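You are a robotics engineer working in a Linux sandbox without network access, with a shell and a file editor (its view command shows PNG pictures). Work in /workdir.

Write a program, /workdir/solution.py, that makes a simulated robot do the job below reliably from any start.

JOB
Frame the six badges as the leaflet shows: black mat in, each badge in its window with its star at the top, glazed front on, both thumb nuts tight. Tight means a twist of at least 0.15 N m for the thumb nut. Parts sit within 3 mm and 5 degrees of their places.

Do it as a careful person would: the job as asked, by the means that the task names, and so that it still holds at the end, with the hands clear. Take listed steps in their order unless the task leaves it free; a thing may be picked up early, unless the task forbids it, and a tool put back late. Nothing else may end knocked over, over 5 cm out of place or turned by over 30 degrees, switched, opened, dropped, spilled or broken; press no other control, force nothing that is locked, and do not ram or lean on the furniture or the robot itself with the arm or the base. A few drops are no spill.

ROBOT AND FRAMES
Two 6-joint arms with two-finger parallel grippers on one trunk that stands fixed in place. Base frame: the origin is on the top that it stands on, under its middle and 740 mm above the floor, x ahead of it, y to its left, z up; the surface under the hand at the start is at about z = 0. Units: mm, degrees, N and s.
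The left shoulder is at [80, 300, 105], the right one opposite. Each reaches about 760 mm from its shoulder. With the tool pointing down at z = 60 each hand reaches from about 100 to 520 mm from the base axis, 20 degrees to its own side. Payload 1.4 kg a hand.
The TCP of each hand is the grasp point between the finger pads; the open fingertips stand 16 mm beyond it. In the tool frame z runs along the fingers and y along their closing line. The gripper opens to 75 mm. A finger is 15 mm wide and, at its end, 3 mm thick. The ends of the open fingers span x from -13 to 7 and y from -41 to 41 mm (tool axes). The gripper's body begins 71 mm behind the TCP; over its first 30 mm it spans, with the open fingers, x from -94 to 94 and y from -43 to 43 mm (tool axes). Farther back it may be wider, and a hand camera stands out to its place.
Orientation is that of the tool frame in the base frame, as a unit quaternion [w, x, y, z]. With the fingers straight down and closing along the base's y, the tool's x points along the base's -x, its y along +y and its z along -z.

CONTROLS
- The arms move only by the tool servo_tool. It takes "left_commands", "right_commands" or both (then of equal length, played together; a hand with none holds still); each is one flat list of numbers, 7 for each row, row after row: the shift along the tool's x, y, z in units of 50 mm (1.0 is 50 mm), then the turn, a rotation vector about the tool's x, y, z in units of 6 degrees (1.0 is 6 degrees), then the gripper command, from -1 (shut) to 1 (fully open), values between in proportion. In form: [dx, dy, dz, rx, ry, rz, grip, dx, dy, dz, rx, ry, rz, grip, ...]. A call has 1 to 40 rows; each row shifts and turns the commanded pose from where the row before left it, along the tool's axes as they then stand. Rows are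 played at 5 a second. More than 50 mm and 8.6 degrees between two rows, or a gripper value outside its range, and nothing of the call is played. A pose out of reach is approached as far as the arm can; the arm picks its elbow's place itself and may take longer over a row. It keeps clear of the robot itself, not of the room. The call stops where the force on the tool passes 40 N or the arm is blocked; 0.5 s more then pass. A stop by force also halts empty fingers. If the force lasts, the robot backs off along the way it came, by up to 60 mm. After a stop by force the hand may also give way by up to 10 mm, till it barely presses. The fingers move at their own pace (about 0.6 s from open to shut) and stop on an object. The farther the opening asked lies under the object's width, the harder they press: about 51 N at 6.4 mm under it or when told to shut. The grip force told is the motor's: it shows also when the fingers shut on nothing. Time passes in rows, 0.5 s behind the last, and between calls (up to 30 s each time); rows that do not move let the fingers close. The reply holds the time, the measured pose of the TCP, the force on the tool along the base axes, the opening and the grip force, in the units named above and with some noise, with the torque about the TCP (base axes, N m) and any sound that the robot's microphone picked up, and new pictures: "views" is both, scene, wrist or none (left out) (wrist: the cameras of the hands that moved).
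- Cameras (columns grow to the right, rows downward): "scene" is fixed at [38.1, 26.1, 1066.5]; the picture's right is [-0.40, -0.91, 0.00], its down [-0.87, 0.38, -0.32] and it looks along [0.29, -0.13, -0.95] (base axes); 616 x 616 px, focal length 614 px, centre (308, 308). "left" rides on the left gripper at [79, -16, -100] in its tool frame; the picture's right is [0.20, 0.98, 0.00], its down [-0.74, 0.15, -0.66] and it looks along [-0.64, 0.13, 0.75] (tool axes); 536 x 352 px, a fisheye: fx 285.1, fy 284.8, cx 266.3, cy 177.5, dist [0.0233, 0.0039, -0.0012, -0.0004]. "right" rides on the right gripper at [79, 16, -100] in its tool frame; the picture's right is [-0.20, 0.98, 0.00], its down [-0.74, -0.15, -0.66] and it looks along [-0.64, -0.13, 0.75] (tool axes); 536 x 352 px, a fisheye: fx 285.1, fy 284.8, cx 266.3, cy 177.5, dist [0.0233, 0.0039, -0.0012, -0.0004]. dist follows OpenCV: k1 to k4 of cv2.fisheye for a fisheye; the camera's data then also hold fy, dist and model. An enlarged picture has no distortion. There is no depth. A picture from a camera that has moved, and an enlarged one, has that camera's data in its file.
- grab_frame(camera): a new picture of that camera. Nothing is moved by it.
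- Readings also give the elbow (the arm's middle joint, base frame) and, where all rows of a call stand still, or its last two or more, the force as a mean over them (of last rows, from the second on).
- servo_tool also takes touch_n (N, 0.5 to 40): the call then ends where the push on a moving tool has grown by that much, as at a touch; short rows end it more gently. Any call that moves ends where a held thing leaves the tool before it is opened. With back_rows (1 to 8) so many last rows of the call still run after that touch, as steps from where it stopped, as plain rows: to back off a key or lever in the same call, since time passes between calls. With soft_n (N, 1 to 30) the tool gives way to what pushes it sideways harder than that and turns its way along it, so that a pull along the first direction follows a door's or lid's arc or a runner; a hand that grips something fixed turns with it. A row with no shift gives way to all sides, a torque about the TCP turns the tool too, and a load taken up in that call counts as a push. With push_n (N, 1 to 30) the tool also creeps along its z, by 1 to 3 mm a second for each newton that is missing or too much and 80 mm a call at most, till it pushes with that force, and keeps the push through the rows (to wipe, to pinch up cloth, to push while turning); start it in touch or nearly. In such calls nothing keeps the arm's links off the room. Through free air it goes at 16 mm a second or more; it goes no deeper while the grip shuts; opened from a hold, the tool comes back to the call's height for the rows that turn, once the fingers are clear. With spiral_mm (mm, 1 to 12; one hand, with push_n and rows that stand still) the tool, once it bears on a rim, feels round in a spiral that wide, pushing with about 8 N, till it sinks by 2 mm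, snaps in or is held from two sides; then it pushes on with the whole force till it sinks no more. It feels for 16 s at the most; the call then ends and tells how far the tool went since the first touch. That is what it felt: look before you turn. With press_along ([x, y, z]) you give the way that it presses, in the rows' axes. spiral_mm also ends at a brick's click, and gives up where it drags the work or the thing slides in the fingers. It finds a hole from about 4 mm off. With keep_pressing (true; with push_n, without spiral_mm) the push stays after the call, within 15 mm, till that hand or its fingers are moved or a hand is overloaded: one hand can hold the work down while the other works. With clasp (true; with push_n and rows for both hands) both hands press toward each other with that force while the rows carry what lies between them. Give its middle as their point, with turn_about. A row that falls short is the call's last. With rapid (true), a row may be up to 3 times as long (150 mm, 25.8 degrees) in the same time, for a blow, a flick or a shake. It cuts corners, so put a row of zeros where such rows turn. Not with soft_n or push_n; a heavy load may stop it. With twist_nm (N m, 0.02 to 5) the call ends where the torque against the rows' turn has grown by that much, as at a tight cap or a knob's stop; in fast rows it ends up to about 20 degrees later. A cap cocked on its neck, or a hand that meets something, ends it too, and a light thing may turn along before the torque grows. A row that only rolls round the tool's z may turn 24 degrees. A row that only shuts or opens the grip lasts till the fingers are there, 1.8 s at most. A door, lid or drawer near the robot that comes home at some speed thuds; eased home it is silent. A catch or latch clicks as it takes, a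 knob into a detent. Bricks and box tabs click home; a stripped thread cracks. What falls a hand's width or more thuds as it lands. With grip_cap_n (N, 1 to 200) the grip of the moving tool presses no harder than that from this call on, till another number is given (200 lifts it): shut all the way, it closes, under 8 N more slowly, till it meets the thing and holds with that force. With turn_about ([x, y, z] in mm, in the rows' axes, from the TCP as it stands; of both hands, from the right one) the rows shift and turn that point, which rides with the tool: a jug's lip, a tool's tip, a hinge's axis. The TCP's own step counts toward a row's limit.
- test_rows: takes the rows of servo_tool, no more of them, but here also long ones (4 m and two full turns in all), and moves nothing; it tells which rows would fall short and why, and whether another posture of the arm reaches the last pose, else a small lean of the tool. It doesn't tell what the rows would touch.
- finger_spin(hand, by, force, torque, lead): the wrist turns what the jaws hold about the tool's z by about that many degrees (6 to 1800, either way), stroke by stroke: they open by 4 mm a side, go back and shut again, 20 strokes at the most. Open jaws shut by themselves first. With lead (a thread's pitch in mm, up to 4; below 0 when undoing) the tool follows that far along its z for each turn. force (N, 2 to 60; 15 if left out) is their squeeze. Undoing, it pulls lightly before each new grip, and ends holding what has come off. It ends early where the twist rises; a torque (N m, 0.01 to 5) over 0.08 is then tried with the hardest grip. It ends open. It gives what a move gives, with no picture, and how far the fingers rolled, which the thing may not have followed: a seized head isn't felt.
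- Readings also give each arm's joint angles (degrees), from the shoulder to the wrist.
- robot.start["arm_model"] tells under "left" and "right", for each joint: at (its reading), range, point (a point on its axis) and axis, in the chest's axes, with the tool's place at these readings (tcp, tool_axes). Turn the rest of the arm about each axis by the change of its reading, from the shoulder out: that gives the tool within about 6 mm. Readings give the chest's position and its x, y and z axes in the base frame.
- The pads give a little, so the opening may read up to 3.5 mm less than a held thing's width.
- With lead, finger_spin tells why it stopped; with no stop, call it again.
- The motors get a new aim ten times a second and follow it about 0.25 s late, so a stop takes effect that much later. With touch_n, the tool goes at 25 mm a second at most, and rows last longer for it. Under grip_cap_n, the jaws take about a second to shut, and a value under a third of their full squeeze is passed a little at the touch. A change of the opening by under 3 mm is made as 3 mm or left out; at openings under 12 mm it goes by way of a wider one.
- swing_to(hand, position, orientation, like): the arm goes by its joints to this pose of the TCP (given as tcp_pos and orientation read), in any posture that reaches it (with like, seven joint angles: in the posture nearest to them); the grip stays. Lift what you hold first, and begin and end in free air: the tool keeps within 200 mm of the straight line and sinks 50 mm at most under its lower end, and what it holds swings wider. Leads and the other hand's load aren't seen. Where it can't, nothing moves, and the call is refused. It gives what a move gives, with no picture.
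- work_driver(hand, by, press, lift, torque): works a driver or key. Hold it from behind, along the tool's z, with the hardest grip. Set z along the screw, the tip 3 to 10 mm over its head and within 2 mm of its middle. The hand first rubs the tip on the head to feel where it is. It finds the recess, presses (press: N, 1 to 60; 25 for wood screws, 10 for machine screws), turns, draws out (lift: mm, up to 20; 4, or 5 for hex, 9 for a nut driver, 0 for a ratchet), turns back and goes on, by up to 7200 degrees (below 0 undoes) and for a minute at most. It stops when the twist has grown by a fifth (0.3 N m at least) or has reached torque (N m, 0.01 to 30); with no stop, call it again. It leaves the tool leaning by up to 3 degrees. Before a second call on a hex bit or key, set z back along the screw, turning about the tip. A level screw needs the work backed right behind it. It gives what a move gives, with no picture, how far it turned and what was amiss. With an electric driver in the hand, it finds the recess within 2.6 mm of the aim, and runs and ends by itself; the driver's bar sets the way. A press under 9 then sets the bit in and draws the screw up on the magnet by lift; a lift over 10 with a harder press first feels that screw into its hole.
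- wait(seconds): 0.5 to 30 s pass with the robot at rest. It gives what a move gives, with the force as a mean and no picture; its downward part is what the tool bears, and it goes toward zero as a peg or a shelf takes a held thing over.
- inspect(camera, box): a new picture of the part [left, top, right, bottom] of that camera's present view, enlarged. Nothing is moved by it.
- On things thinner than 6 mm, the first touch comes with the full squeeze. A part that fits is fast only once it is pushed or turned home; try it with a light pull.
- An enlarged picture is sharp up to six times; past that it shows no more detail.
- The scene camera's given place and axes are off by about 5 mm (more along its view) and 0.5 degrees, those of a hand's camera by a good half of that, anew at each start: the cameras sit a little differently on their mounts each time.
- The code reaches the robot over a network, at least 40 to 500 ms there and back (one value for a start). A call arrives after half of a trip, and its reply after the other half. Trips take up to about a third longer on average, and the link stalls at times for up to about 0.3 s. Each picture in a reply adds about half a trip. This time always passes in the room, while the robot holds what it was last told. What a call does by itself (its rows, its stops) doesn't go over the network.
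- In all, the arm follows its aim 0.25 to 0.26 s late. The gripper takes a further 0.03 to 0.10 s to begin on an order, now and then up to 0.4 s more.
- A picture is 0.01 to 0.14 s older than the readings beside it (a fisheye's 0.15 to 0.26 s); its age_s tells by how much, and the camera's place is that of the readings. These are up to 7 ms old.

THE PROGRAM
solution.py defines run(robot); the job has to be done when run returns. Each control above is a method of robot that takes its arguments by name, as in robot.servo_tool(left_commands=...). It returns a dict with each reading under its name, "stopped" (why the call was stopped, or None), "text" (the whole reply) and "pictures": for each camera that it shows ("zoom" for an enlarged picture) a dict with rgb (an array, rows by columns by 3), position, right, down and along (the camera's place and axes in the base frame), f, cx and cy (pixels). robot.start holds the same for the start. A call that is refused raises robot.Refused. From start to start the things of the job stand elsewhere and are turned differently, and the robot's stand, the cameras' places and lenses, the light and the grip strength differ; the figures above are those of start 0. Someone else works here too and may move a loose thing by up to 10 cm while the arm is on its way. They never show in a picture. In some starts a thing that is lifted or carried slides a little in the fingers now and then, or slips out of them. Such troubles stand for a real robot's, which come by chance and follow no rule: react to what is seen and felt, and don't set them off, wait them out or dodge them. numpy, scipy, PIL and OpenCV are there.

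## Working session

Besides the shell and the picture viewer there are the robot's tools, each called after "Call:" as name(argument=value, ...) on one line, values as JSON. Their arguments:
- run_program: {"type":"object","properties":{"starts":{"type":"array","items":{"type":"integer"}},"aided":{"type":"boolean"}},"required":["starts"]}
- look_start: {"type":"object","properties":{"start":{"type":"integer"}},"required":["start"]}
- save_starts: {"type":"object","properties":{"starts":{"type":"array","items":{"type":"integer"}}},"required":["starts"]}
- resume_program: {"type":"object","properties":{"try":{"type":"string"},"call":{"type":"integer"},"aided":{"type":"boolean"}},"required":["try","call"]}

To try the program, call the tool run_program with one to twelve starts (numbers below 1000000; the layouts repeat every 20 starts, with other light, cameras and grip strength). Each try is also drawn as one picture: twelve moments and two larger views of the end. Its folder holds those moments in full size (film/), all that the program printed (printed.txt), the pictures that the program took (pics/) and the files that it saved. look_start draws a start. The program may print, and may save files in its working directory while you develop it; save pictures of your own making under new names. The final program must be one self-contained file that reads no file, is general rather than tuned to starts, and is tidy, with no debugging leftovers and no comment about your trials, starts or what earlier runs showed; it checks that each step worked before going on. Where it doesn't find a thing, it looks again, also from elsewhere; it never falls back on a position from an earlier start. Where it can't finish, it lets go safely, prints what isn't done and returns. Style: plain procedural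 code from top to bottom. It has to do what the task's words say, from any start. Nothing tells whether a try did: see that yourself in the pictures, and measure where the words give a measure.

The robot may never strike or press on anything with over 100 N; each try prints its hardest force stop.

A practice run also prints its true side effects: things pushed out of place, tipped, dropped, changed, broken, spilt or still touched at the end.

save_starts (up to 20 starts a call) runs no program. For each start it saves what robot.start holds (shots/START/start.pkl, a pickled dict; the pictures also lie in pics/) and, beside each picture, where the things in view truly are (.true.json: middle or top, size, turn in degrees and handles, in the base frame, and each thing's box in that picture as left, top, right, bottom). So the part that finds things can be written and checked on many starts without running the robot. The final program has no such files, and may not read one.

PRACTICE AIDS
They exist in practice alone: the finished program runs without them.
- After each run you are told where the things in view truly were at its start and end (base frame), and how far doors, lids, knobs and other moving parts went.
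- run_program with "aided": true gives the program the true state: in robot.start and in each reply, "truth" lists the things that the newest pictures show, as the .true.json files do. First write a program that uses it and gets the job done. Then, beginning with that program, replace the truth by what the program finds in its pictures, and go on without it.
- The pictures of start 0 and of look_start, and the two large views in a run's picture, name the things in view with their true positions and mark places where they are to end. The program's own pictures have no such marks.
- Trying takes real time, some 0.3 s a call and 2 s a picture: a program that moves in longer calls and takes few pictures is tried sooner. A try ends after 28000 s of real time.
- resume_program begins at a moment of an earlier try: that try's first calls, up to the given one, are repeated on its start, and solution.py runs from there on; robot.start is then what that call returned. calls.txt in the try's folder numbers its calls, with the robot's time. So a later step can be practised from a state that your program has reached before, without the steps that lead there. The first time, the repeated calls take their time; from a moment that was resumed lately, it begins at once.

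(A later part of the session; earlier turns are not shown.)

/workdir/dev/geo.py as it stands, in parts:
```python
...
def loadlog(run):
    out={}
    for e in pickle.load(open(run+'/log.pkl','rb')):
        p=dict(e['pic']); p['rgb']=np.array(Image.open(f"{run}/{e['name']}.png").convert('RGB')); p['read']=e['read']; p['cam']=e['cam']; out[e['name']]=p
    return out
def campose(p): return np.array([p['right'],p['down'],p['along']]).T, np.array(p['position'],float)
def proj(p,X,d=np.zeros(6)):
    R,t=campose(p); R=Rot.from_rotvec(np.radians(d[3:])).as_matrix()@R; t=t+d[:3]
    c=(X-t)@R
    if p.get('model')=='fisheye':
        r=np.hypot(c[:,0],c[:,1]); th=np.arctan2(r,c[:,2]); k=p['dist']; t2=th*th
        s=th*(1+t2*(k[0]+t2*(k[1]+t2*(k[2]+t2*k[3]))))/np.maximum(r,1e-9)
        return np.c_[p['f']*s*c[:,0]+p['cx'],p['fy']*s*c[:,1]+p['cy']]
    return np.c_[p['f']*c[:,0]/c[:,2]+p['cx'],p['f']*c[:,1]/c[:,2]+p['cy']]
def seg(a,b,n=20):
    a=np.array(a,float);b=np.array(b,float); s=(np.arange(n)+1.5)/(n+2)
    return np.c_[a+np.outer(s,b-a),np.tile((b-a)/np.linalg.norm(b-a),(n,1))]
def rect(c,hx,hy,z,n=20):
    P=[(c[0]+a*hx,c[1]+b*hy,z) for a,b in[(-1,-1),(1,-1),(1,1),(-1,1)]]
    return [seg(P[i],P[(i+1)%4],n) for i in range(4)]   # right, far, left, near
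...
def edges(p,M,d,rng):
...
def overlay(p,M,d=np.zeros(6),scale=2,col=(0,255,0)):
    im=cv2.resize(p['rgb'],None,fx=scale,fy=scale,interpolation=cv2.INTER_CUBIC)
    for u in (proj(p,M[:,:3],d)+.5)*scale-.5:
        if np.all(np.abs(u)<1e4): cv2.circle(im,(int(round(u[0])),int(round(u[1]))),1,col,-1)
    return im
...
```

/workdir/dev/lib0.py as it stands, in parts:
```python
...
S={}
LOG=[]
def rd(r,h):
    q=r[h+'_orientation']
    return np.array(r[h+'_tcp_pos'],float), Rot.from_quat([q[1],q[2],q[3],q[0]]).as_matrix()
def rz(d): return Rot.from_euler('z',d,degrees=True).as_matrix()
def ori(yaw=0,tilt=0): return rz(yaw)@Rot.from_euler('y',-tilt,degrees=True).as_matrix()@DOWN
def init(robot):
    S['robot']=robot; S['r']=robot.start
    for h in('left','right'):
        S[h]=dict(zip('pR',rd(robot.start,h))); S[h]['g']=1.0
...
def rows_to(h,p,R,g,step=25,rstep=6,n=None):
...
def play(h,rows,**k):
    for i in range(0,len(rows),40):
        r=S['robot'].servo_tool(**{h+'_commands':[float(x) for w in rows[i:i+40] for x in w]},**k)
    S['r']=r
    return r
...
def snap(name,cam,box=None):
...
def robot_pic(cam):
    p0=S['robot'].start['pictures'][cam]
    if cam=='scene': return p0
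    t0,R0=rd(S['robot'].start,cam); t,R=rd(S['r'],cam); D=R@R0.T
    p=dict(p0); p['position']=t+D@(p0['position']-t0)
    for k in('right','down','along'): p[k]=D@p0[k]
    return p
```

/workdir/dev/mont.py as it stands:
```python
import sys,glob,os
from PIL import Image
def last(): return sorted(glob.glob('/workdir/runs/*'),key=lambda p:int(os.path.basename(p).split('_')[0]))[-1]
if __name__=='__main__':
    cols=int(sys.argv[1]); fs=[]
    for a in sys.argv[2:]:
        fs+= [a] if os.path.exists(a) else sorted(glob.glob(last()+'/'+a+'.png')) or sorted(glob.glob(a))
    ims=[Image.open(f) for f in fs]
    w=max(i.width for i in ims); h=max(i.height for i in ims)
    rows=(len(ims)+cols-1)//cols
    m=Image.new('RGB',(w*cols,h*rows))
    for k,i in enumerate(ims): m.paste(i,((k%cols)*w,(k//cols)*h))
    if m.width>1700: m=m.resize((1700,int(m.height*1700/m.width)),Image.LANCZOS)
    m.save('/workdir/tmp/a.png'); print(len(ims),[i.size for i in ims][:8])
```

View /workdir/tmp/a.png

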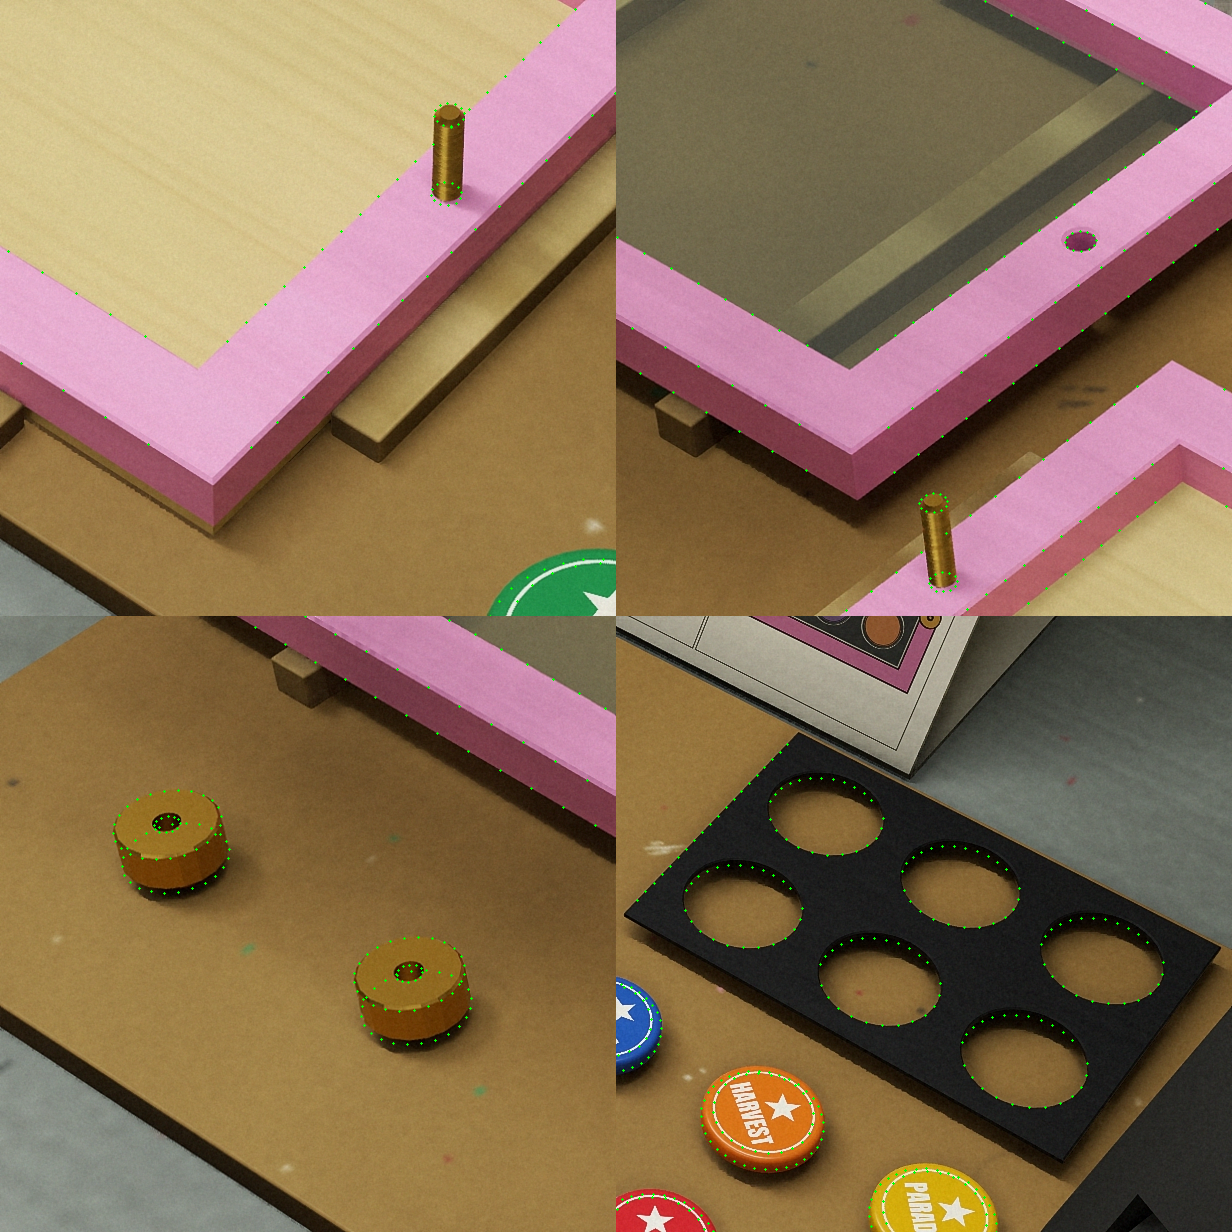

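```bash
cd /workdir
cat > dev/kin.py <<'EOF'
KIN={}
def kin_init(start):
    for h in('left','right'):
        m=start['arm_model'][h]; J=[0,1,3,4,5,6]; c=np.array(start['chest position'])
        ax=np.array(m['axis'])[J]
        u,_,vt=np.linalg.svd(np.array(m['tool_axes']).T)
        KIN[h]=dict(at=np.array(m['at'])[J],rng=np.array(m['range'])[J],pt=np.array(m['point'])[J]+c,ax=ax/np.linalg.norm(ax,axis=1)[:,None],p=np.array(m['tcp'])+c,R=u@vt)
def fk(h,q,full=False):
    k=KIN[h]; R=np.eye(3); t=np.zeros(3); A=[];P=[]
    Rs=Rot.from_rotvec(k['ax']*np.radians(q-k['at'])[:,None]).as_matrix()
    for i in range(6):
        A.append(R@k['ax'][i]); P.append(R@k['pt'][i]+t)
        t=t+R@(k['pt'][i]-Rs[i]@k['pt'][i]); R=R@Rs[i]
    p=R@k['p']+t; A=np.array(A)
    J=np.vstack([np.cross(A,p-np.array(P)).T*np.pi/180,A.T])
    if full: return p,R@k['R'],J,A,np.array(P)
    return p,R@k['R'],J
def ik(h,p,R,q):
    q=np.array(q,float)
    for _ in range(40):
        a,B,J=fk(h,q); e=np.r_[p-a,np.degrees(Rot.from_matrix(R@B.T).as_rotvec())]
        if np.abs(e).max()<1e-3: return q
        d=np.linalg.solve(J.T@J+1e-4*np.eye(6),J.T@e); q=q+d*min(1,20/np.abs(d).max())
    return None
def qread(r,h): return np.array(r[h+'_joint angles'])[[0,1,3,4,5,6]]
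def reachable(h,p,R,q,margin=3):
    q=ik(h,p,R,q)
    return q if q is not None and np.all(q>KIN[h]['rng'][:,0]+margin) and np.all(q<KIN[h]['rng'][:,1]-margin) and q[2]>25 else None
EOF
cat > dev/k1.py <<'EOF'
import sys; sys.path.insert(0,'dev')
from geo import *
exec(open('dev/lib0.py').read()); exec(open('dev/kin.py').read())
kin_init(pickle.load(open('shots/0/start.pkl','rb')))
for e in pickle.load(open('runs/004_start0/log.pkl','rb'))[:16:2]:
    h=e['cam']; r=e['read']; p,R=rd(r,h); a,B,J=fk(h,qread(r,h)); print(np.round(a-p,2),np.round(np.degrees(Rot.from_matrix(R@B.T).as_rotvec()),2))
q0=KIN['right']['at']
for z in(30,60,100,150,200):
  for tilt in(-10,0,10,20):
    ok=[r for r in range(100,640,5) if reachable('right',np.array([60+r,-300,z]),ori(0,tilt),q0) is not None]
    print(z,tilt,(ok[0],ok[-1]) if ok else None,end=' | ')
  print()
print(fk('right',np.array([0,60,2,30,90,0.]),True)[4])
EOF
python3 dev/k1.py
```

```text
[ 0.2   0.02 -0.19] [ 0.07 -0.04  0.  ]
[0.15 0.1  0.08] [-0.06  0.1   0.04]
[ 0.32 -0.35  0.03] [0.02 0.04 0.04]
[0.41 0.2  0.02] [-0.07  0.08 -0.05]
[-0.24 -0.09  0.2 ] [-0.04 -0.01 -0.05]
[0.13 0.37 0.25] [ 0.04  0.07 -0.07]
[ 0.7  -0.13  0.14] [-0.03  0.12 -0.01]
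[ 0.23  0.04 -0.39] [-0.04 -0.08 -0.07]
30 -10 (100, 395) | 30 0 (100, 455) | 30 10 (100, 500) | 30 20 (100, 545) | 
60 -10 (100, 370) | 60 0 (100, 435) | 60 10 (100, 490) | 60 20 (100, 535) | 
100 -10 (100, 315) | 100 0 (100, 400) | 100 10 (100, 465) | 100 20 (100, 515) | 
150 -10 None | 150 0 (135, 315) | 150 10 (100, 415) | 150 20 (100, 485) | 
200 -10 None | 200 0 None | 200 10 (205, 310) | 200 20 (130, 435) | 
[[  60.1        -300.           64.1       ]
 [  80.10211632 -299.92690724  105.        ]
 [ 308.71870678 -300.02867765  237.0771525 ]
 [ 496.92428279 -299.98032497  405.13389536]
 [ 572.31948549 -300.019863    441.95687522]
 [ 606.16880567 -300.02259569  401.24675957]]
```

```bash
cd /workdir; cat >> dev/kin.py <<'EOF'
def qcmd(h): return ik(h,S[h]['p'],S[h]['R'],qread(S['r'],h))
def qmeas(h,r=None):
    r=r or S['r']; return qread(r,h)
def jrows(h,qs,g=None):
    rows=[]
    for q in qs:
        p,R,_=fk(h,q); rows+=rows_to(h,p,R,S[h]['g'] if g is None else g,step=45,rstep=8)
    return rows
def jmove(h,q,pad=1,**k):
    q0=qcmd(h); p,R,_=fk(h,q)
    n=int(max(1,np.abs(q-q0).max()/5,np.linalg.norm(p-S[h]['p'])/25))
    return play(h,jrows(h,[q0+(q-q0)*(i+1)/n for i in range(n)])+[[0]*6+[S[h]['g']]]*pad,**k)
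def smove(h,p,R,**k):
    q=reachable(h,np.array(p,float),R,qcmd(h))
    assert q is not None,(h,p)
    return jmove(h,q,**k)
def fish(p,X):
    c=(np.array(X,float)-p['position'])@np.array([p['right'],p['down'],p['along']]).T
    r=np.hypot(c[:,0],c[:,1]); th=np.arctan2(r,c[:,2])
    return (p['f']*th*(1+.0233*th*th)/r)[:,None]*c[:,:2]+[p['cx'],p['cy']]
def zoom_pts(name,h,X,pad=10):
    u=fish(robot_pic(h),X); lo=np.clip(u.min(0)-pad,0,[520,336]); hi=np.clip(u.max(0)+pad,lo+12,[536,352])
    p=snap(name,h,[int(v) for v in(*lo,*hi)]); LOG[-1]['qc']=qcmd(h); pickle.dump(LOG,open('log.pkl','wb')); return p
EOF
cat > dev/e4.py <<'EOF'
def run(robot):
    init(robot); kin_init(robot.start); t0=time.time()
    b=np.array([342,10,0.]); rng=np.random.default_rng(1)
    C=[b+[i*70,j*100,27] for i in(-1,1) for j in(-1,1)]
    for h,sg in(('right',-1),('left',1)):
        n=0
        while n<12:
            p=b+[rng.uniform(-70,60),rng.uniform(-70,70),rng.uniform(85,130)]; yaw=rng.uniform(-100,100); R=ori(yaw,rng.uniform(-5,15))
            if np.dot(p[:2]-b[:2],rz(yaw)[:2,0])<-10 or reachable(h,p,R,qcmd(h)) is None: continue
            smove(h,p,R); zoom_pts(f'{h}{n}',h,C,0); n+=1
        smove(h,b+[0,sg*20,95],ori(-sg*20,5)); q=qcmd(h)
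        if h=='right':
          for j in range(6):
            for s in(1,-1):
                d=np.zeros(6); d[j]=s*3
                play(h,jrows(h,[q+d/2,q+d,q+d,q+d,q+d/2,q,q])); zoom_pts(f'{h}_j{j}_{s}',h,C,0)
        smove(h,[300,sg*330,120],ori(0,0))
    print('real',time.time()-t0)
EOF
cat dev/lib0.py dev/kin.py dev/e4.py > solution.py
```

```text
(no output)
```

Call:
run_program(starts=[0,6,10])

```text
start 0: the program ran to its end; ended at 166 s after 76 calls; force stops 0; side effects: none; picture: runs/006_start0/film.png
truly, at the start (base frame, mm): window mat middle [459.0, -252.0, 21.0], turned -90.0 degrees; glazed front middle [439.0, 268.0, 27.0], turned -90.0 degrees; red souvenir badge middle [275.0, -252.0, 20.0], turned -55.0 degrees; yellow souvenir badge middle [345.0, -322.0, 20.0], turned -140.0 degrees; green souvenir badge middle [275.0, -182.0, 20.0], turned -70.0 degrees; blue souvenir badge middle [345.0, -182.0, 20.0], turned -115.0 degrees; purple souvenir badge middle [275.0, -322.0, 20.0], turned -30.0 degrees; orange souvenir badge middle [345.0, -252.0, 20.0], turned -130.0 degrees; thumb nut middle [292.0, 225.0, 16.0], turned -90.0 degrees; thumb nut middle [292.0, 305.0, 16.0], turned -90.0 degrees; badge frame work board middle [387.0, 10.0, 10.0], turned -90.0 degrees; shadow box middle [342.0, 10.0, 30.0], turned -90.0 degrees; badge frame leaflet middle [647.0, 21.0, 133.0], turned -89.0 degrees
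truly, at the end (base frame, mm): window mat middle [459.0, -252.0, 21.0], turned -90.0 degrees; glazed front middle [439.0, 268.0, 27.0], turned -90.0 degrees; red souvenir badge middle [275.0, -252.0, 20.0], turned -55.0 degrees; yellow souvenir badge middle [345.0, -322.0, 20.0], turned -140.0 degrees; green souvenir badge middle [275.0, -182.0, 20.0], turned -70.0 degrees; blue souvenir badge middle [345.0, -182.0, 20.0], turned -115.0 degrees; purple souvenir badge middle [275.0, -322.0, 20.0], turned -30.0 degrees; orange souvenir badge middle [345.0, -252.0, 20.0], turned -130.0 degrees; thumb nut middle [292.0, 225.0, 16.0], turned -90.0 degrees; thumb nut middle [292.0, 305.0, 16.0], turned -90.0 degrees; shadow box middle [342.0, 10.0, 30.0], turned -90.0 degrees; badge frame work board middle [387.0, 10.0, 10.0], turned -90.0 degrees
real 228.2601625919342

start 6: the program ran to its end; ended at 141 s after 76 calls; force stops 0; side effects: none; picture: runs/006_start6/film.png
truly, at the start (base frame, mm): window mat middle [459.0, -252.0, 21.0], turned -90.0 degrees; glazed front middle [439.0, 268.0, 27.0], turned -90.0 degrees; red souvenir badge middle [275.0, -252.0, 20.0], turned -55.0 degrees; yellow souvenir badge middle [345.0, -322.0, 20.0], turned -140.0 degrees; green souvenir badge middle [275.0, -182.0, 20.0], turned -70.0 degrees; blue souvenir badge middle [345.0, -182.0, 20.0], turned -115.0 degrees; purple souvenir badge middle [275.0, -322.0, 20.0], turned -30.0 degrees; orange souvenir badge middle [345.0, -252.0, 20.0], turned -130.0 degrees; thumb nut middle [292.0, 225.0, 16.0], turned -90.0 degrees; thumb nut middle [292.0, 305.0, 16.0], turned -90.0 degrees; badge frame work board middle [387.0, 10.0, 10.0], turned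 -90.0 degrees; shadow box middle [342.0, 10.0, 30.0], turned -90.0 degrees; badge frame leaflet middle [642.0, 10.0, 133.0], turned -90.0 degrees
truly, at the end (base frame, mm): window mat middle [459.0, -252.0, 21.0], turned -90.0 degrees; glazed front middle [439.0, 268.0, 27.0], turned -90.0 degrees; red souvenir badge middle [275.0, -252.0, 20.0], turned -55.0 degrees; yellow souvenir badge middle [345.0, -322.0, 20.0], turned -140.0 degrees; green souvenir badge middle [275.0, -182.0, 20.0], turned -70.0 degrees; blue souvenir badge middle [345.0, -182.0, 20.0], turned -115.0 degrees; purple souvenir badge middle [275.0, -322.0, 20.0], turned -30.0 degrees; orange souvenir badge middle [345.0, -252.0, 20.0], turned -130.0 degrees; thumb nut middle [292.0, 225.0, 16.0], turned -90.0 degrees; thumb nut middle [292.0, 305.0, 16.0], turned -90.0 degrees; shadow box middle [342.0, 10.0, 30.0], turned -90.0 degrees; badge frame work board middle [387.0, 10.0, 10.0], turned -90.0 degrees
real 204.8378381729126

start 10: the program ran to its end; ended at 132 s after 76 calls; force stops 0; side effects: none; picture: runs/006_start10/film.png
truly, at the start (base frame, mm): window mat middle [459.0, -252.0, 21.0], turned -90.0 degrees; glazed front middle [439.0, 268.0, 27.0], turned -90.0 degrees; red souvenir badge middle [275.0, -252.0, 20.0], turned -55.0 degrees; yellow souvenir badge middle [345.0, -322.0, 20.0], turned -140.0 degrees; green souvenir badge middle [275.0, -182.0, 20.0], turned -70.0 degrees; blue souvenir badge middle [345.0, -182.0, 20.0], turned -115.0 degrees; purple souvenir badge middle [275.0, -322.0, 20.0], turned -30.0 degrees; orange souvenir badge middle [345.0, -252.0, 20.0], turned -130.0 degrees; thumb nut middle [292.0, 225.0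, 16.0], turned -90.0 degrees; thumb nut middle [292.0, 305.0, 16.0], turned -90.0 degrees; badge frame work board middle [387.0, 10.0, 10.0], turned -90.0 degrees; shadow box middle [342.0, 10.0, 30.0], turned -90.0 degrees; badge frame leaflet middle [642.0, 10.0, 133.0], turned -90.0 degrees
truly, at the end (base frame, mm): window mat middle [459.0, -252.0, 21.0], turned -90.0 degrees; glazed front middle [439.0, 268.0, 27.0], turned -90.0 degrees; red souvenir badge middle [275.0, -252.0, 20.0], turned -55.0 degrees; yellow souvenir badge middle [345.0, -322.0, 20.0], turned -140.0 degrees; green souvenir badge middle [275.0, -182.0, 20.0], turned -70.0 degrees; blue souvenir badge middle [345.0, -182.0, 20.0], turned -115.0 degrees; purple souvenir badge middle [275.0, -322.0, 20.0], turned -30.0 degrees; orange souvenir badge middle [345.0, -252.0, 20.0], turned -130.0 degrees; thumb nut middle [292.0, 225.0, 16.0], turned -90.0 degrees; thumb nut middle [292.0, 305.0, 16.0], turned -90.0 degrees; shadow box middle [342.0, 10.0, 30.0], turned -90.0 degrees; badge frame work board middle [387.0, 10.0, 10.0], turned -90.0 degrees
real 198.9536838531494
```

```bash
cd /workdir; python3 - <<'EOF'
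from PIL import Image
m=Image.new('RGB',(268*6,268*3))
for j,s in enumerate((0,6,10)):
    for i,n in enumerate(['right0','right3','right_j0_1','left0','left4','left7']):
        m.paste(Image.open(f'runs/006_start{s}/{n}.png').resize((268,268),Image.LANCZOS),(i*268,j*268))
m.save('tmp/a.png')
EOF
```

```text
(no output)
```

View /workdir/tmp/a.png

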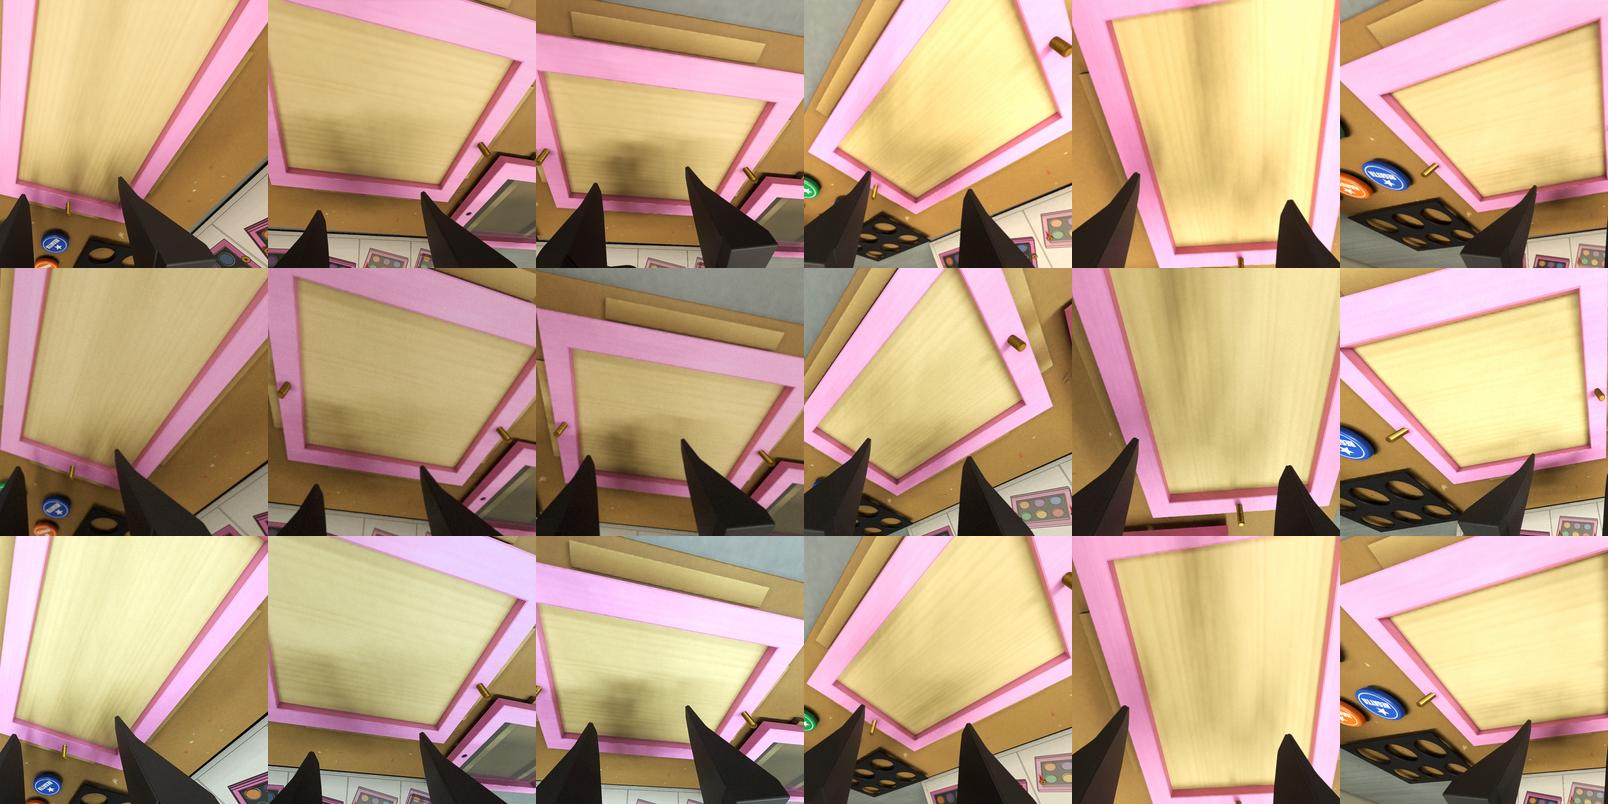

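```bash
cd /workdir; ls -l --time-style=full-iso runs/006_start*/printed.txt dev/e4.py; cat > dev/c1.py <<'EOF'
import sys; sys.path.insert(0,'dev')
from geo import *
def pink(p):
    im=cv2.GaussianBlur(p['rgb'].astype(np.float32),(0,0),.7)+4
    return np.clip((im[...,2]-im[...,1])/im.sum(2)*8+.25,-.6,.6), im.max(2)
def frame_edges(cam,c,g):
    "silhouette + crease edges; tangent so that pink/top lies on the left"
    ch=g['ch']; z=g['z']; out=[]
    for nx,ny in((1,0),(-1,0),(0,1),(0,-1)):
        n=np.array([nx,ny,0.]); t=np.array([-ny,nx,0.])
        for inner in(0,1):
            half=np.array([65,95]) if inner else np.array([85,115])
            d=half[0] if nx else half[1]; l=(half[1] if nx else half[0])-4
            f=-n if inner else n; tt=-t if inner else t
            o=np.array([c[0],c[1],0])+n*d
            def line(off,zz,kind): 
                m=seg(o-f*off+[0,0,zz]-tt*l,o-f*off+[0,0,zz]+tt*l,30); out.append(np.c_[m,np.full(30,kind)])
            v=cam-(o+[0,0,z])
            if v@f>0:
                line(0,z-ch,1)
                line(0,g['floor'] if inner else g['bot'],2 if inner else 3)
            elif v@(f+[0,0,1])>0: line(0,z-ch,0)
            else: line(ch,z,0)
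    return np.vstack(out)
def search(p,img,M,d,rng,dark):
    u=proj(p,M[:,:3],d); t=proj(p,M[:,:3]+.1*M[:,3:6],d)-u; t/=np.linalg.norm(t,axis=1)[:,None]; n=np.c_[-t[:,1],t[:,0]]
    st=max(.25,rng/24); s=np.arange(-rng-3*st,rng+3.01*st,st)
    q=(u[:,None]+s[None,:,None]*n[:,None]).astype(np.float32)
    pr=cv2.remap(img,q[...,0],q[...,1],cv2.INTER_LINEAR); dk=cv2.remap(dark,q[...,0],q[...,1],cv2.INTER_LINEAR)
    g=pr[:,:-4]-pr[:,4:]; s=s[2:-2]; k=np.arange(len(u))
    i=np.clip(np.argmax(g,1),1,len(s)-2); a,b,c=g[k,i-1],g[k,i],g[k,i+1]
    off=s[i]+st*np.clip(.5*(a-c)/np.minimum(a-2*b+c,-1e-6),-1,1)
    e=u+off[:,None]*n
    ok=(b>.12)&(e>3).all(1)&(e<532).all(1)&(abs(off)<rng)&(dk[k,np.clip(i+2+int(3/st),0,dk.shape[1]-1)]>50)
    R,tt=campose(p); ok&=((M[:,:3]-tt)@R[:,2])>20
    return e,n,ok
G=dict(ch=1.,z=27.5,floor=15.5,bot=15)
def fitbox(p,c,g=G,d=None):
    pk,br=pink(p); R,t=campose(p)
    if d is None:
        best=[]
        X=np.vstack([r[:,:3] for r in rect(c,75,105,27)]); Y=np.vstack([r[:,:3] for r in rect(c,55,85,27)+rect(c,95,125,27)]); sm=cv2.GaussianBlur(pk,(0,0),3)
        def val(Z,d):
            u=proj(p,Z,d).round().astype(int); ok=(u>=0).all(1)&(u<536).all(1)&((Z-t)@R[:,2]>20); return (sm[u[ok,1],u[ok,0]]).sum()/ (ok.sum()+10)
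        for a in range(-30,31,5):
            for b in range(-30,31,5):
                for w in(-6,-3,0,3,6):
                    dd=np.array([a,b,0,0,0,w],float); best.append((val(X,dd)-val(Y,dd),tuple(dd)))
        d=np.array(max(best)[1]); rngs=(40,30,20,12,8,5,3,2)
    else: rngs=(3,2)
    for rng in rngs:
        M=frame_edges(t+d[:3],c,g); M=M[(M[:,6]==0)|(M[:,6]==2)|((M[:,6]==3)&(rng>5))]
        if rng<6: e,n,ok=edges(p,M,d,rng); ok&=search(p,pk,M,d,rng,br)[2]
        else: e,n,ok=search(p,pk,M,d,rng,br)
        f=lambda d:np.r_[((proj(p,M[ok,:3],d)-e[ok])*n[ok]).sum(1),d[:3]*.01*rng,d[3:]*.03*rng]
        o=least_squares(f,d,loss='cauchy',f_scale=rng/6); d=o.x
    r=o.fun[:-6]
    return d,r,M[ok],e[ok],n[ok]
if __name__=='__main__':
    out={}
    for s in(0,6,10):
        L=loadlog(f'runs/006_start{s}'); log={e['name']:e for e in pickle.load(open(f'runs/006_start{s}/log.pkl','rb'))}
        for k,p in L.items():
            d,r,M,e,n=fitbox(p,(342,10)); out[s,k]=dict(d=d,r=r,M=M,e=e,n=n,pic={a:b for a,b in p.items() if a!='rgb'},qc=log[k].get('qc'))
            if s==0: print(s,k,np.round(d,1),len(r),np.round(np.median(abs(r)),2))
    pickle.dump(out,open('tmp/cal.pkl','wb'))
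EOF
time python3 dev/c1.py
```

```text
-rw-r--r-- 1 agent agent 901 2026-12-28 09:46:10.389446878 +0000 dev/e4.py
-rw-r--r-- 1 agent agent  23 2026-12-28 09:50:16.365455355 +0000 runs/006_start0/printed.txt
-rw-r--r-- 1 agent agent  23 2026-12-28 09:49:48.806491161 +0000 runs/006_start10/printed.txt
-rw-r--r-- 1 agent agent  23 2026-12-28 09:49:51.381454494 +0000 runs/006_start6/printed.txt
0 right0 [ 4.   0.1  0.8  0.3 -1.4 -2.9] 128 0.1
0 right1 [-8.9 -0.3  0.6  0.4 -0.3 -3.2] 193 0.2
0 right2 [-2.1  6.4  2.5  0.9 -0.9 -2.6] 177 0.16
0 right3 [-6.1  3.8  1.1  0.7 -0.8 -3.3] 134 0.18
0 right4 [-9.1 -1.6  1.2 -0.  -1.2 -3.4] 121 0.17
0 right5 [ 0.5  4.8  2.5  0.2 -1.1 -2.7] 179 0.19
0 right6 [-7.3  0.9  0.8  0.6 -0.3 -3.2] 195 0.17
0 right7 [-1.9  3.   5.   1.7 -1.9 -2.3] 133 0.18
0 right8 [-4.5  3.6  0.7  0.8 -0.7 -3.2] 158 0.13
0 right9 [-8.1 -3.5  1.3 -0.2 -0.3 -3.2] 174 0.16
0 right10 [ 1.   2.6  2.7  0.7 -1.5 -2.6] 130 0.06
0 right11 [-8.2  0.6  1.   0.3 -0.5 -3.3] 147 0.25
0 right_j0_1 [-5.7  5.   0.9  0.5 -0.5 -2.7] 155 0.13
0 right_j0_-1 [-3.9  3.4  0.7  0.5 -0.6 -3. ] 153 0.13
0 right_j1_1 [-4.   3.4  0.7  0.5 -0.6 -3. ] 150 0.12
0 right_j1_-1 [-4.2  3.   1.6  0.8 -0.5 -3. ] 152 0.14
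0 right_j2_1 [-4.4  3.   1.4  0.6 -0.6 -3. ] 162 0.13
0 right_j2_-1 [-4.5  3.3  1.6  0.8 -0.5 -3. ] 150 0.14
0 right_j3_1 [-4.3  3.2  1.9  0.7 -0.5 -3. ] 155 0.13
0 right_j3_-1 [-4.3  3.1  1.5  0.8 -0.5 -3. ] 150 0.14
0 right_j4_1 [-4.4  3.1  1.1  0.7 -0.8 -3. ] 148 0.14
0 right_j4_-1 [-4.3  3.3  1.6  0.8 -0.5 -3. ] 155 0.13
0 right_j5_1 [-4.7  3.9  1.7  0.8 -0.5 -3.2] 153 0.16
0 right_j5_-1 [-4.6  3.6  1.8  0.8 -0.5 -3. ] 156 0.16
0 left0 [-12.3  -6.1  -1.2  -2.1  -2.6   0.1] 160 0.21
0 left1 [-9.4 -3.7 -3.3 -2.2 -3.   0.1] 166 0.19
0 left2 [-8.1 -6.3  6.6 -1.5 -3.6 -0.2] 116 0.05
0 left3 [-7.7 -7.3  4.3 -1.9 -3.1  0.5] 154 0.15
0 left4 [-5.8 -8.6  7.1 -1.5 -3.   0.2] 138 0.13
0 left5 [-8.2 -9.8  5.6 -1.5 -2.9  0.1] 168 0.2
0 left6 [-9.1 -8.7  3.3 -1.8 -3.4  0. ] 131 0.1
0 left7 [-11.9  -9.7  -1.2  -0.9  -3.4   0.2] 163 0.25
0 left8 [ -7.3 -10.1   5.6  -1.6  -2.9  -0.2] 127 0.17
0 left9 [-11.6  -7.9  -1.8  -2.   -2.7   0.4] 172 0.17
0 left10 [-11.4  -6.8   3.6  -2.2  -3.6  -0.5] 122 0.2
0 left11 [-6.9 -8.5  5.8 -1.2 -3.2 -0.1] 122 0.14
real	0m46.749s
user	0m45.055s
sys	0m1.042s
```

```bash
cd /workdir; cat > dev/c2.py <<'EOF'
import sys; sys.path.insert(0,'dev')
from c1 import *
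out=pickle.load(open('tmp/cal.pkl','rb'))
# linearised joint fit: offsets for each kind of edge
for s in(0,6,10):
  for h in('right','left'):
    A=[];B=[]
    for (ss,k),o in out.items():
        if ss!=s or not k.startswith(h) or '_j' in k: continue
        p=o['pic']; M=o['M']; d=o['d']; n=o['n']
        r=((proj(p,M[:,:3],d)-o['e'])*n).sum(1); ok=abs(r)<1.
        Jp=np.array([((proj(p,M[:,:3],d+1e-3*v)-proj(p,M[:,:3],d))*n).sum(1)/1e-3 for v in np.eye(6)]).T
        inw=np.c_[-M[:,4],M[:,3],0*M[:,3]]
        dz=((proj(p,M[:,:3]+[0,0,1e-3],d)-proj(p,M[:,:3],d))*n).sum(1)/1e-3
        di=((proj(p,M[:,:3]+inw*1e-3,d)-proj(p,M[:,:3],d))*n).sum(1)/1e-3
        up=(M[:,6]==0)&(M[:,2]>27); lo=(M[:,6]==0)&~up; fl=M[:,6]==2
        u=proj(p,M[:,:3],d)-[p['cx'],p['cy']]
        Jg=np.c_[di*up-dz*lo,dz*fl,di*(M[:,6]==0),(u*n).sum(1)*.01]
        Q=np.linalg.qr(Jp[ok])[0]; P=lambda X:X-Q@(Q.T@X)
        A.append(P(Jg[ok])); B.append(P(r[ok]))
    A=np.vstack(A);B=np.concatenate(B)
    x=np.linalg.lstsq(A,-B,rcond=None)[0]; print(s,h,'dch,dfloor,dinset,f%',np.round(x,2),'rms',B.std().round(3),(B+A@x).std().round(3))
EOF
python3 dev/c2.py
```

```text
0 right dch,dfloor,dinset,f% [ 0.55 -0.92  0.07 -0.34] rms 0.224 0.201
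0 left dch,dfloor,dinset,f% [ 0.27 -0.85  0.13  0.18] rms 0.252 0.22
6 right dch,dfloor,dinset,f% [ 0.93 -1.24 -0.    0.08] rms 0.253 0.238
6 left dch,dfloor,dinset,f% [ 1.3  -1.7   0.14 -0.14] rms 0.233 0.196
10 right dch,dfloor,dinset,f% [ 0.23 -0.64  0.12 -0.07] rms 0.23 0.208
10 left dch,dfloor,dinset,f% [ 0.33 -0.85  0.15  0.1 ] rms 0.215 0.183
```

```bash
cd /workdir; python3 - <<'EOF'
import sys; sys.path.insert(0,'dev')
from c1 import *
out=pickle.load(open('tmp/cal.pkl','rb'))
L=loadlog('runs/006_start6'); ims=[]
for k,sl in(('left0',np.s_[0:268,268:536]),('right3',np.s_[200:468,0:268])):
    p=L[k]; o=out[6,k]; M=frame_edges(campose(p)[1]+o['d'][:3],(342,10),G)
    im=overlay(p,M,o['d'],3); ims.append(im[sl[0].start*3:sl[0].stop*3,sl[1].start*3:sl[1].stop*3])
Image.fromarray(np.hstack(ims)).save('tmp/a.png')
EOF
```

```text
(no output)
```

View /workdir/tmp/a.png

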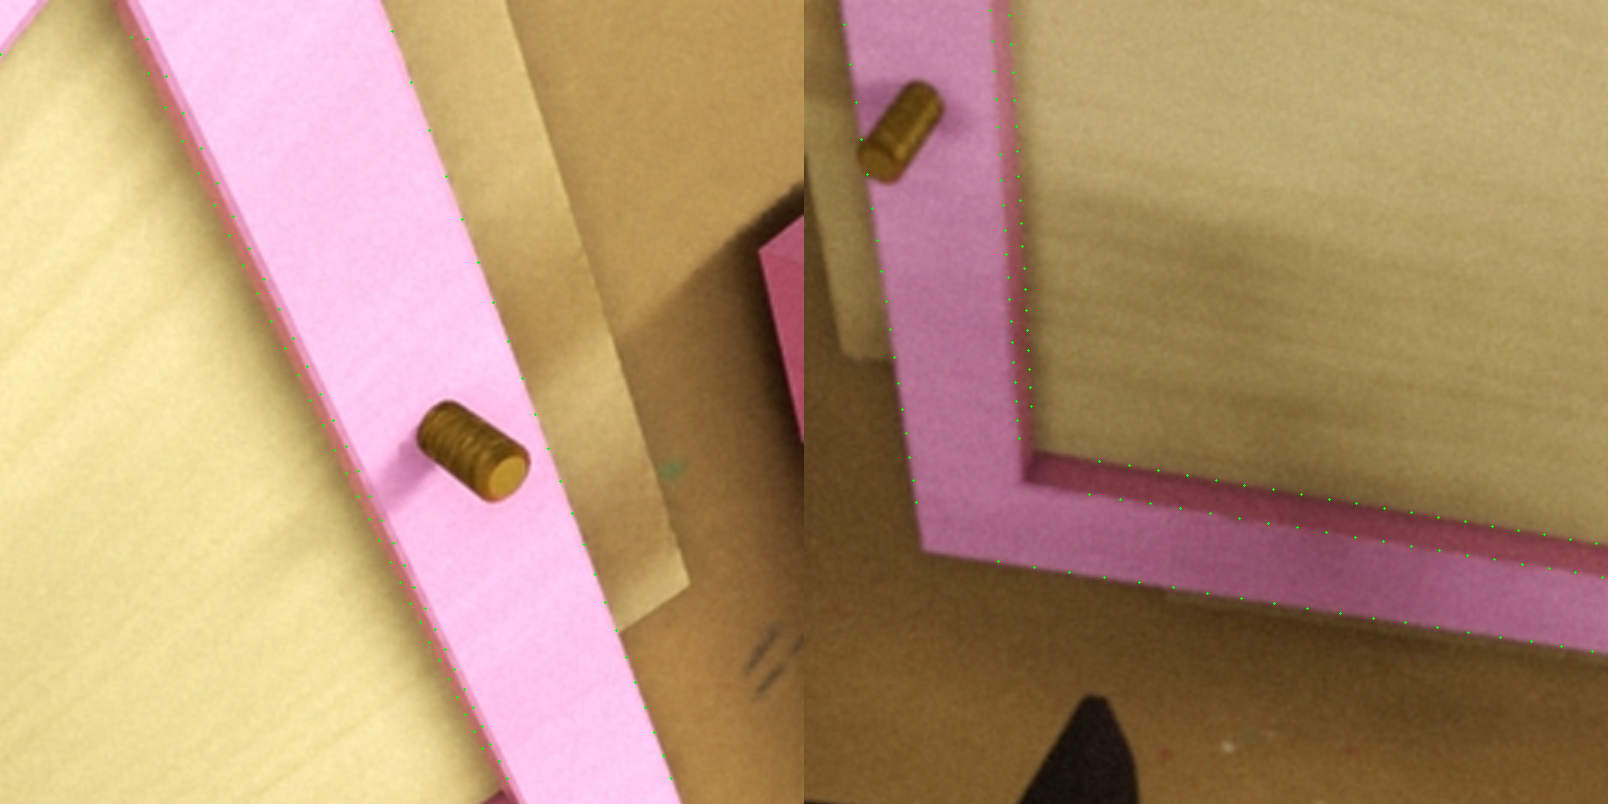

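```bash
cd /workdir; cat > dev/c3.py <<'EOF'
import sys; sys.path.insert(0,'dev')
from c1 import *
exec(open('dev/lib0.py').read()); exec(open('dev/kin.py').read())
out=pickle.load(open('tmp/cal.pkl','rb'))
np.set_printoptions(linewidth=200,suppress=True,precision=2)
def grav(h,q):
    p,R,J,A,P=fk(h,q,True)
    ms=[(1.0,(P[1]+P[2])/2,1),(1.0,(P[2]+P[3])/2,2),(.4,P[4],3),(.4,P[5],4),(.7,p-R[:,2]*110,5)]
    return np.array([sum(m*9.81*np.cross(c-P[j],[0,0,-1])@A[j]/1000 for m,c,l in ms if l>=j) for j in range(6)])
for s in(0,6,10):
  st=pickle.load(open(f'shots/{s}/start.pkl','rb')); kin_init(st)
  for h in('right','left'):
    D=[]
    for (ss,k),o in out.items():
        if ss!=s or not k.startswith(h) or np.median(abs(o['r']))>.35: continue
        r=o['pic']['read']; q=qread(r,h); p,R,_=fk(h,q); Rc,tc=campose(o['pic']); p0,R0=rd(r,h)
        D.append((k,q,R0.T@(tc-p0),R0.T@Rc,tc+o['d'][:3],Rot.from_rotvec(np.radians(o['d'][3:])).as_matrix()@Rc,grav(h,q),o['qc']))
    mt=np.mean([d[2] for d in D],0); mR=Rot.from_matrix([d[3] for d in D]).mean().as_matrix()
    def res(x,use,det=False):
        E=[]
        for k,q,_,_,tt,Rt,g,qc in D:
            p,R,_=fk(h,q+x[:6]+use*np.r_[0,x[12:16],0]*g)
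            E.append(np.r_[p+R@(mt+x[6:9])-tt,np.degrees(Rot.from_matrix(R@Rot.from_rotvec(np.radians(x[9:12])).as_matrix()@mR@Rt.T).as_rotvec())*3])
        if det: return np.array(E)
        return np.r_[np.ravel(E),x[:6]/3,x[6:9]/3,x[9:12]/.3,x[12:]/1]
    for use in(0,1):
        o=least_squares(res,np.zeros(16),args=(use,),loss='soft_l1'); E=res(o.x,use,True)
        print(s,h,len(D),'off',o.x[:6],'cam',o.x[6:12],'comp',o.x[12:],'rms',E.std(0)/[1,1,1,3,3,3])
    if s==6:
        for d in D[:12]: print('   q',d[1],'q-qc',d[1]-d[7])
EOF
python3 dev/c3.py
```

```text
0 right 24 off [ 0.37 -1.28  1.44 -1.34  0.59  3.28] cam [ 1.91 -2.17 -1.32 -0.07  0.49  0.07] comp [0. 0. 0. 0.] rms [1.18 1.05 0.85 0.2  0.16 0.15]
0 right 24 off [ 0.36 -1.78  0.68 -1.23  0.6   3.28] cam [ 1.89 -2.14 -1.03 -0.08  0.4   0.07] comp [ 0.06  0.13  0.23 -0.35] rms [1.18 1.06 0.81 0.2  0.17 0.15]
0 left 12 off [ 1.45 -2.58  2.64 -3.41  0.67  1.47] cam [ 2.72 -1.07  0.33  0.04 -0.03  0.  ] comp [0. 0. 0. 0.] rms [1.55 1.96 1.86 0.38 0.25 0.26]
0 left 12 off [ 1.41 -4.4   0.64 -3.21  0.65  1.44] cam [ 2.9  -1.33  0.79  0.02 -0.08  0.01] comp [ 0.21  0.37 -0.17 -0.04] rms [1.51 2.03 1.04 0.39 0.23 0.26]
6 right 24 off [-2.21  2.21 -0.54  2.82 -0.64 -0.82] cam [ 2.83  2.88 -9.67 -0.3   0.26 -0.05] comp [0. 0. 0. 0.] rms [1.09 1.36 1.36 0.21 0.3  0.29]
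6 right 24 off [-2.15  3.99 -0.44  2.82 -0.66 -0.76] cam [ 2.75  2.4  -9.2  -0.28  0.46 -0.04] comp [-0.2  -0.04 -0.56  0.65] rms [1.05 1.59 0.85 0.17 0.29 0.29]
   q [36.7 22.9 83.6 75.6 88.9 95.2] q-qc [-0.37  1.74 -0.72  1.06 -1.34 -1.18]
   q [57.  24.9 72.2 71.4 89.1 -6.5] q-qc [-0.36 -1.44  1.36  1.17  0.86  1.31]
   q [41.7 23.8 78.9 73.5 97.5 63.8] q-qc [ 0.27  2.   -1.13 -0.67 -1.13 -1.24]
   q [44.5 33.4 59.5 75.2 94.8 19.3] q-qc [-0.35 -1.55  1.44 -1.14  1.28  1.2 ]
   q [ 54.9  37.5  58.5  80.6  91.1 -42.7] q-qc [-0.39 -1.71 -0.48 -1.3   1.01  1.23]
   q [38.6 23.  85.1 73.7 91.3 80.3] q-qc [ 0.39  1.65 -0.84  1.18  0.03 -1.15]
   q [51.5 30.  63.9 74.2 90.4 -1.9] q-qc [-0.35 -1.48  1.41 -1.02  0.98  1.12]
   q [ 40.   29.5  68.4  79.9 100.7  92.2] q-qc [ 0.37 -1.32 -0.73 -0.82 -1.1  -1.12]
   q [45.1 29.8 67.7 73.  96.3 25.5] q-qc [-0.36 -0.26  1.2   0.73  1.28  1.56]
   q [ 53.   26.1  77.7  67.   82.7 -35.9] q-qc [-0.27  1.59 -0.48  0.85  1.35  1.44]
   q [37.8 19.7 90.5 69.9 92.2 93. ] q-qc [ 0.52  1.48 -0.63 -0.98 -1.08 -1.  ]
   q [ 47.1  46.9  44.   76.5  88.4 -12.4] q-qc [-0.36 -1.83  1.76 -1.24  1.16  1.14]
6 left 12 off [ 0.07  2.19 -1.37  1.8   3.04  2.47] cam [ 0.79 -1.65 -9.66 -0.   -0.05  0.01] comp [0. 0. 0. 0.] rms [1.25 1.5  2.   0.26 0.29 0.27]
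6 left 12 off [ 0.05  4.11 -2.16  1.15  3.11  2.45] cam [  0.61  -1.53 -12.1    0.05   0.02   0.01] comp [-0.22  0.27  0.41 -0.21] rms [1.26 1.48 0.99 0.24 0.29 0.27]
   q [46.6 28.6 70.6 71.2 88.  -9.7] q-qc [-0.04 -1.64  1.74  0.69 -0.05  0.85]
   q [ 34.4  29.7  67.7  72.   88.2 -10. ] q-qc [ 0.07 -1.82  1.88 -1.57 -0.22 -0.21]
   q [ 33.8   8.4  98.9  73.2  87.3 105.9] q-qc [ 0.45  1.46 -0.8   1.01  1.13 -1.09]
   q [39.  34.8 62.9 80.7 90.  82. ] q-qc [-0.35 -1.71  1.94 -1.64 -1.15  1.01]
   q [ 40.3  30.   68.7  81.5  89.8 110.8] q-qc [-0.41  2.06 -0.79 -0.85  0.34 -1.1 ]
   q [38.3 14.2 97.1 70.9 90.2 90. ] q-qc [ 0.59  1.78 -0.98  1.42 -1.05  0.84]
   q [34.4 22.5 77.  76.7 98.  76.7] q-qc [ 0.34 -1.64  1.59 -1.44 -1.18  0.94]
   q [34.6 35.2 64.8 76.1 92.  10.8] q-qc [ 0.08 -1.7   1.58  0.28  1.29  1.02]
   q [33.3 33.1 70.8 76.7 97.4 90. ] q-qc [ 0.43  2.03 -0.78 -0.83 -1.11 -1.24]
   q [49.5 33.2 63.9 76.5 93.4 14.6] q-qc [-0.28  0.02  1.4   0.79  1.29  0.95]
   q [33.2 33.  64.5 78.7 97.7 66.5] q-qc [ 0.32  1.37 -0.25 -1.38 -1.01 -1.24]
   q [32.4 33.  70.2 78.6 92.3 95.1] q-qc [ 0.42  1.48 -1.16  1.37  1.3  -1.37]
10 right 24 off [ 0.1  -0.76  2.36 -2.26 -0.84  0.2 ] cam [-1.42  1.49  1.8   0.12  0.42 -0.03] comp [0. 0. 0. 0.] rms [1.08 0.93 0.94 0.18 0.19 0.48]
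10 right 24 off [ 0.09 -1.53  2.31 -2.15 -0.81  0.2 ] cam [-1.61  1.59  1.87  0.09  0.26 -0.03] comp [ 0.09  0.01  0.04 -0.73] rms [1.09 0.98 0.75 0.19 0.19 0.48]
10 left 12 off [ 0.92 -3.01  3.84 -4.68 -0.74  2.22] cam [-1.79 -0.06  1.86 -0.04  0.37 -0.01] comp [0. 0. 0. 0.] rms [1.36 2.09 2.2  0.26 0.27 0.48]
10 left 12 off [ 0.87 -5.19  3.88 -4.18 -0.75  2.19] cam [-1.65 -0.39  3.5  -0.03  0.21 -0.01] comp [ 0.25 -0.09 -0.32 -0.45] rms [1.4  2.16 0.97 0.29 0.3  0.48]
```

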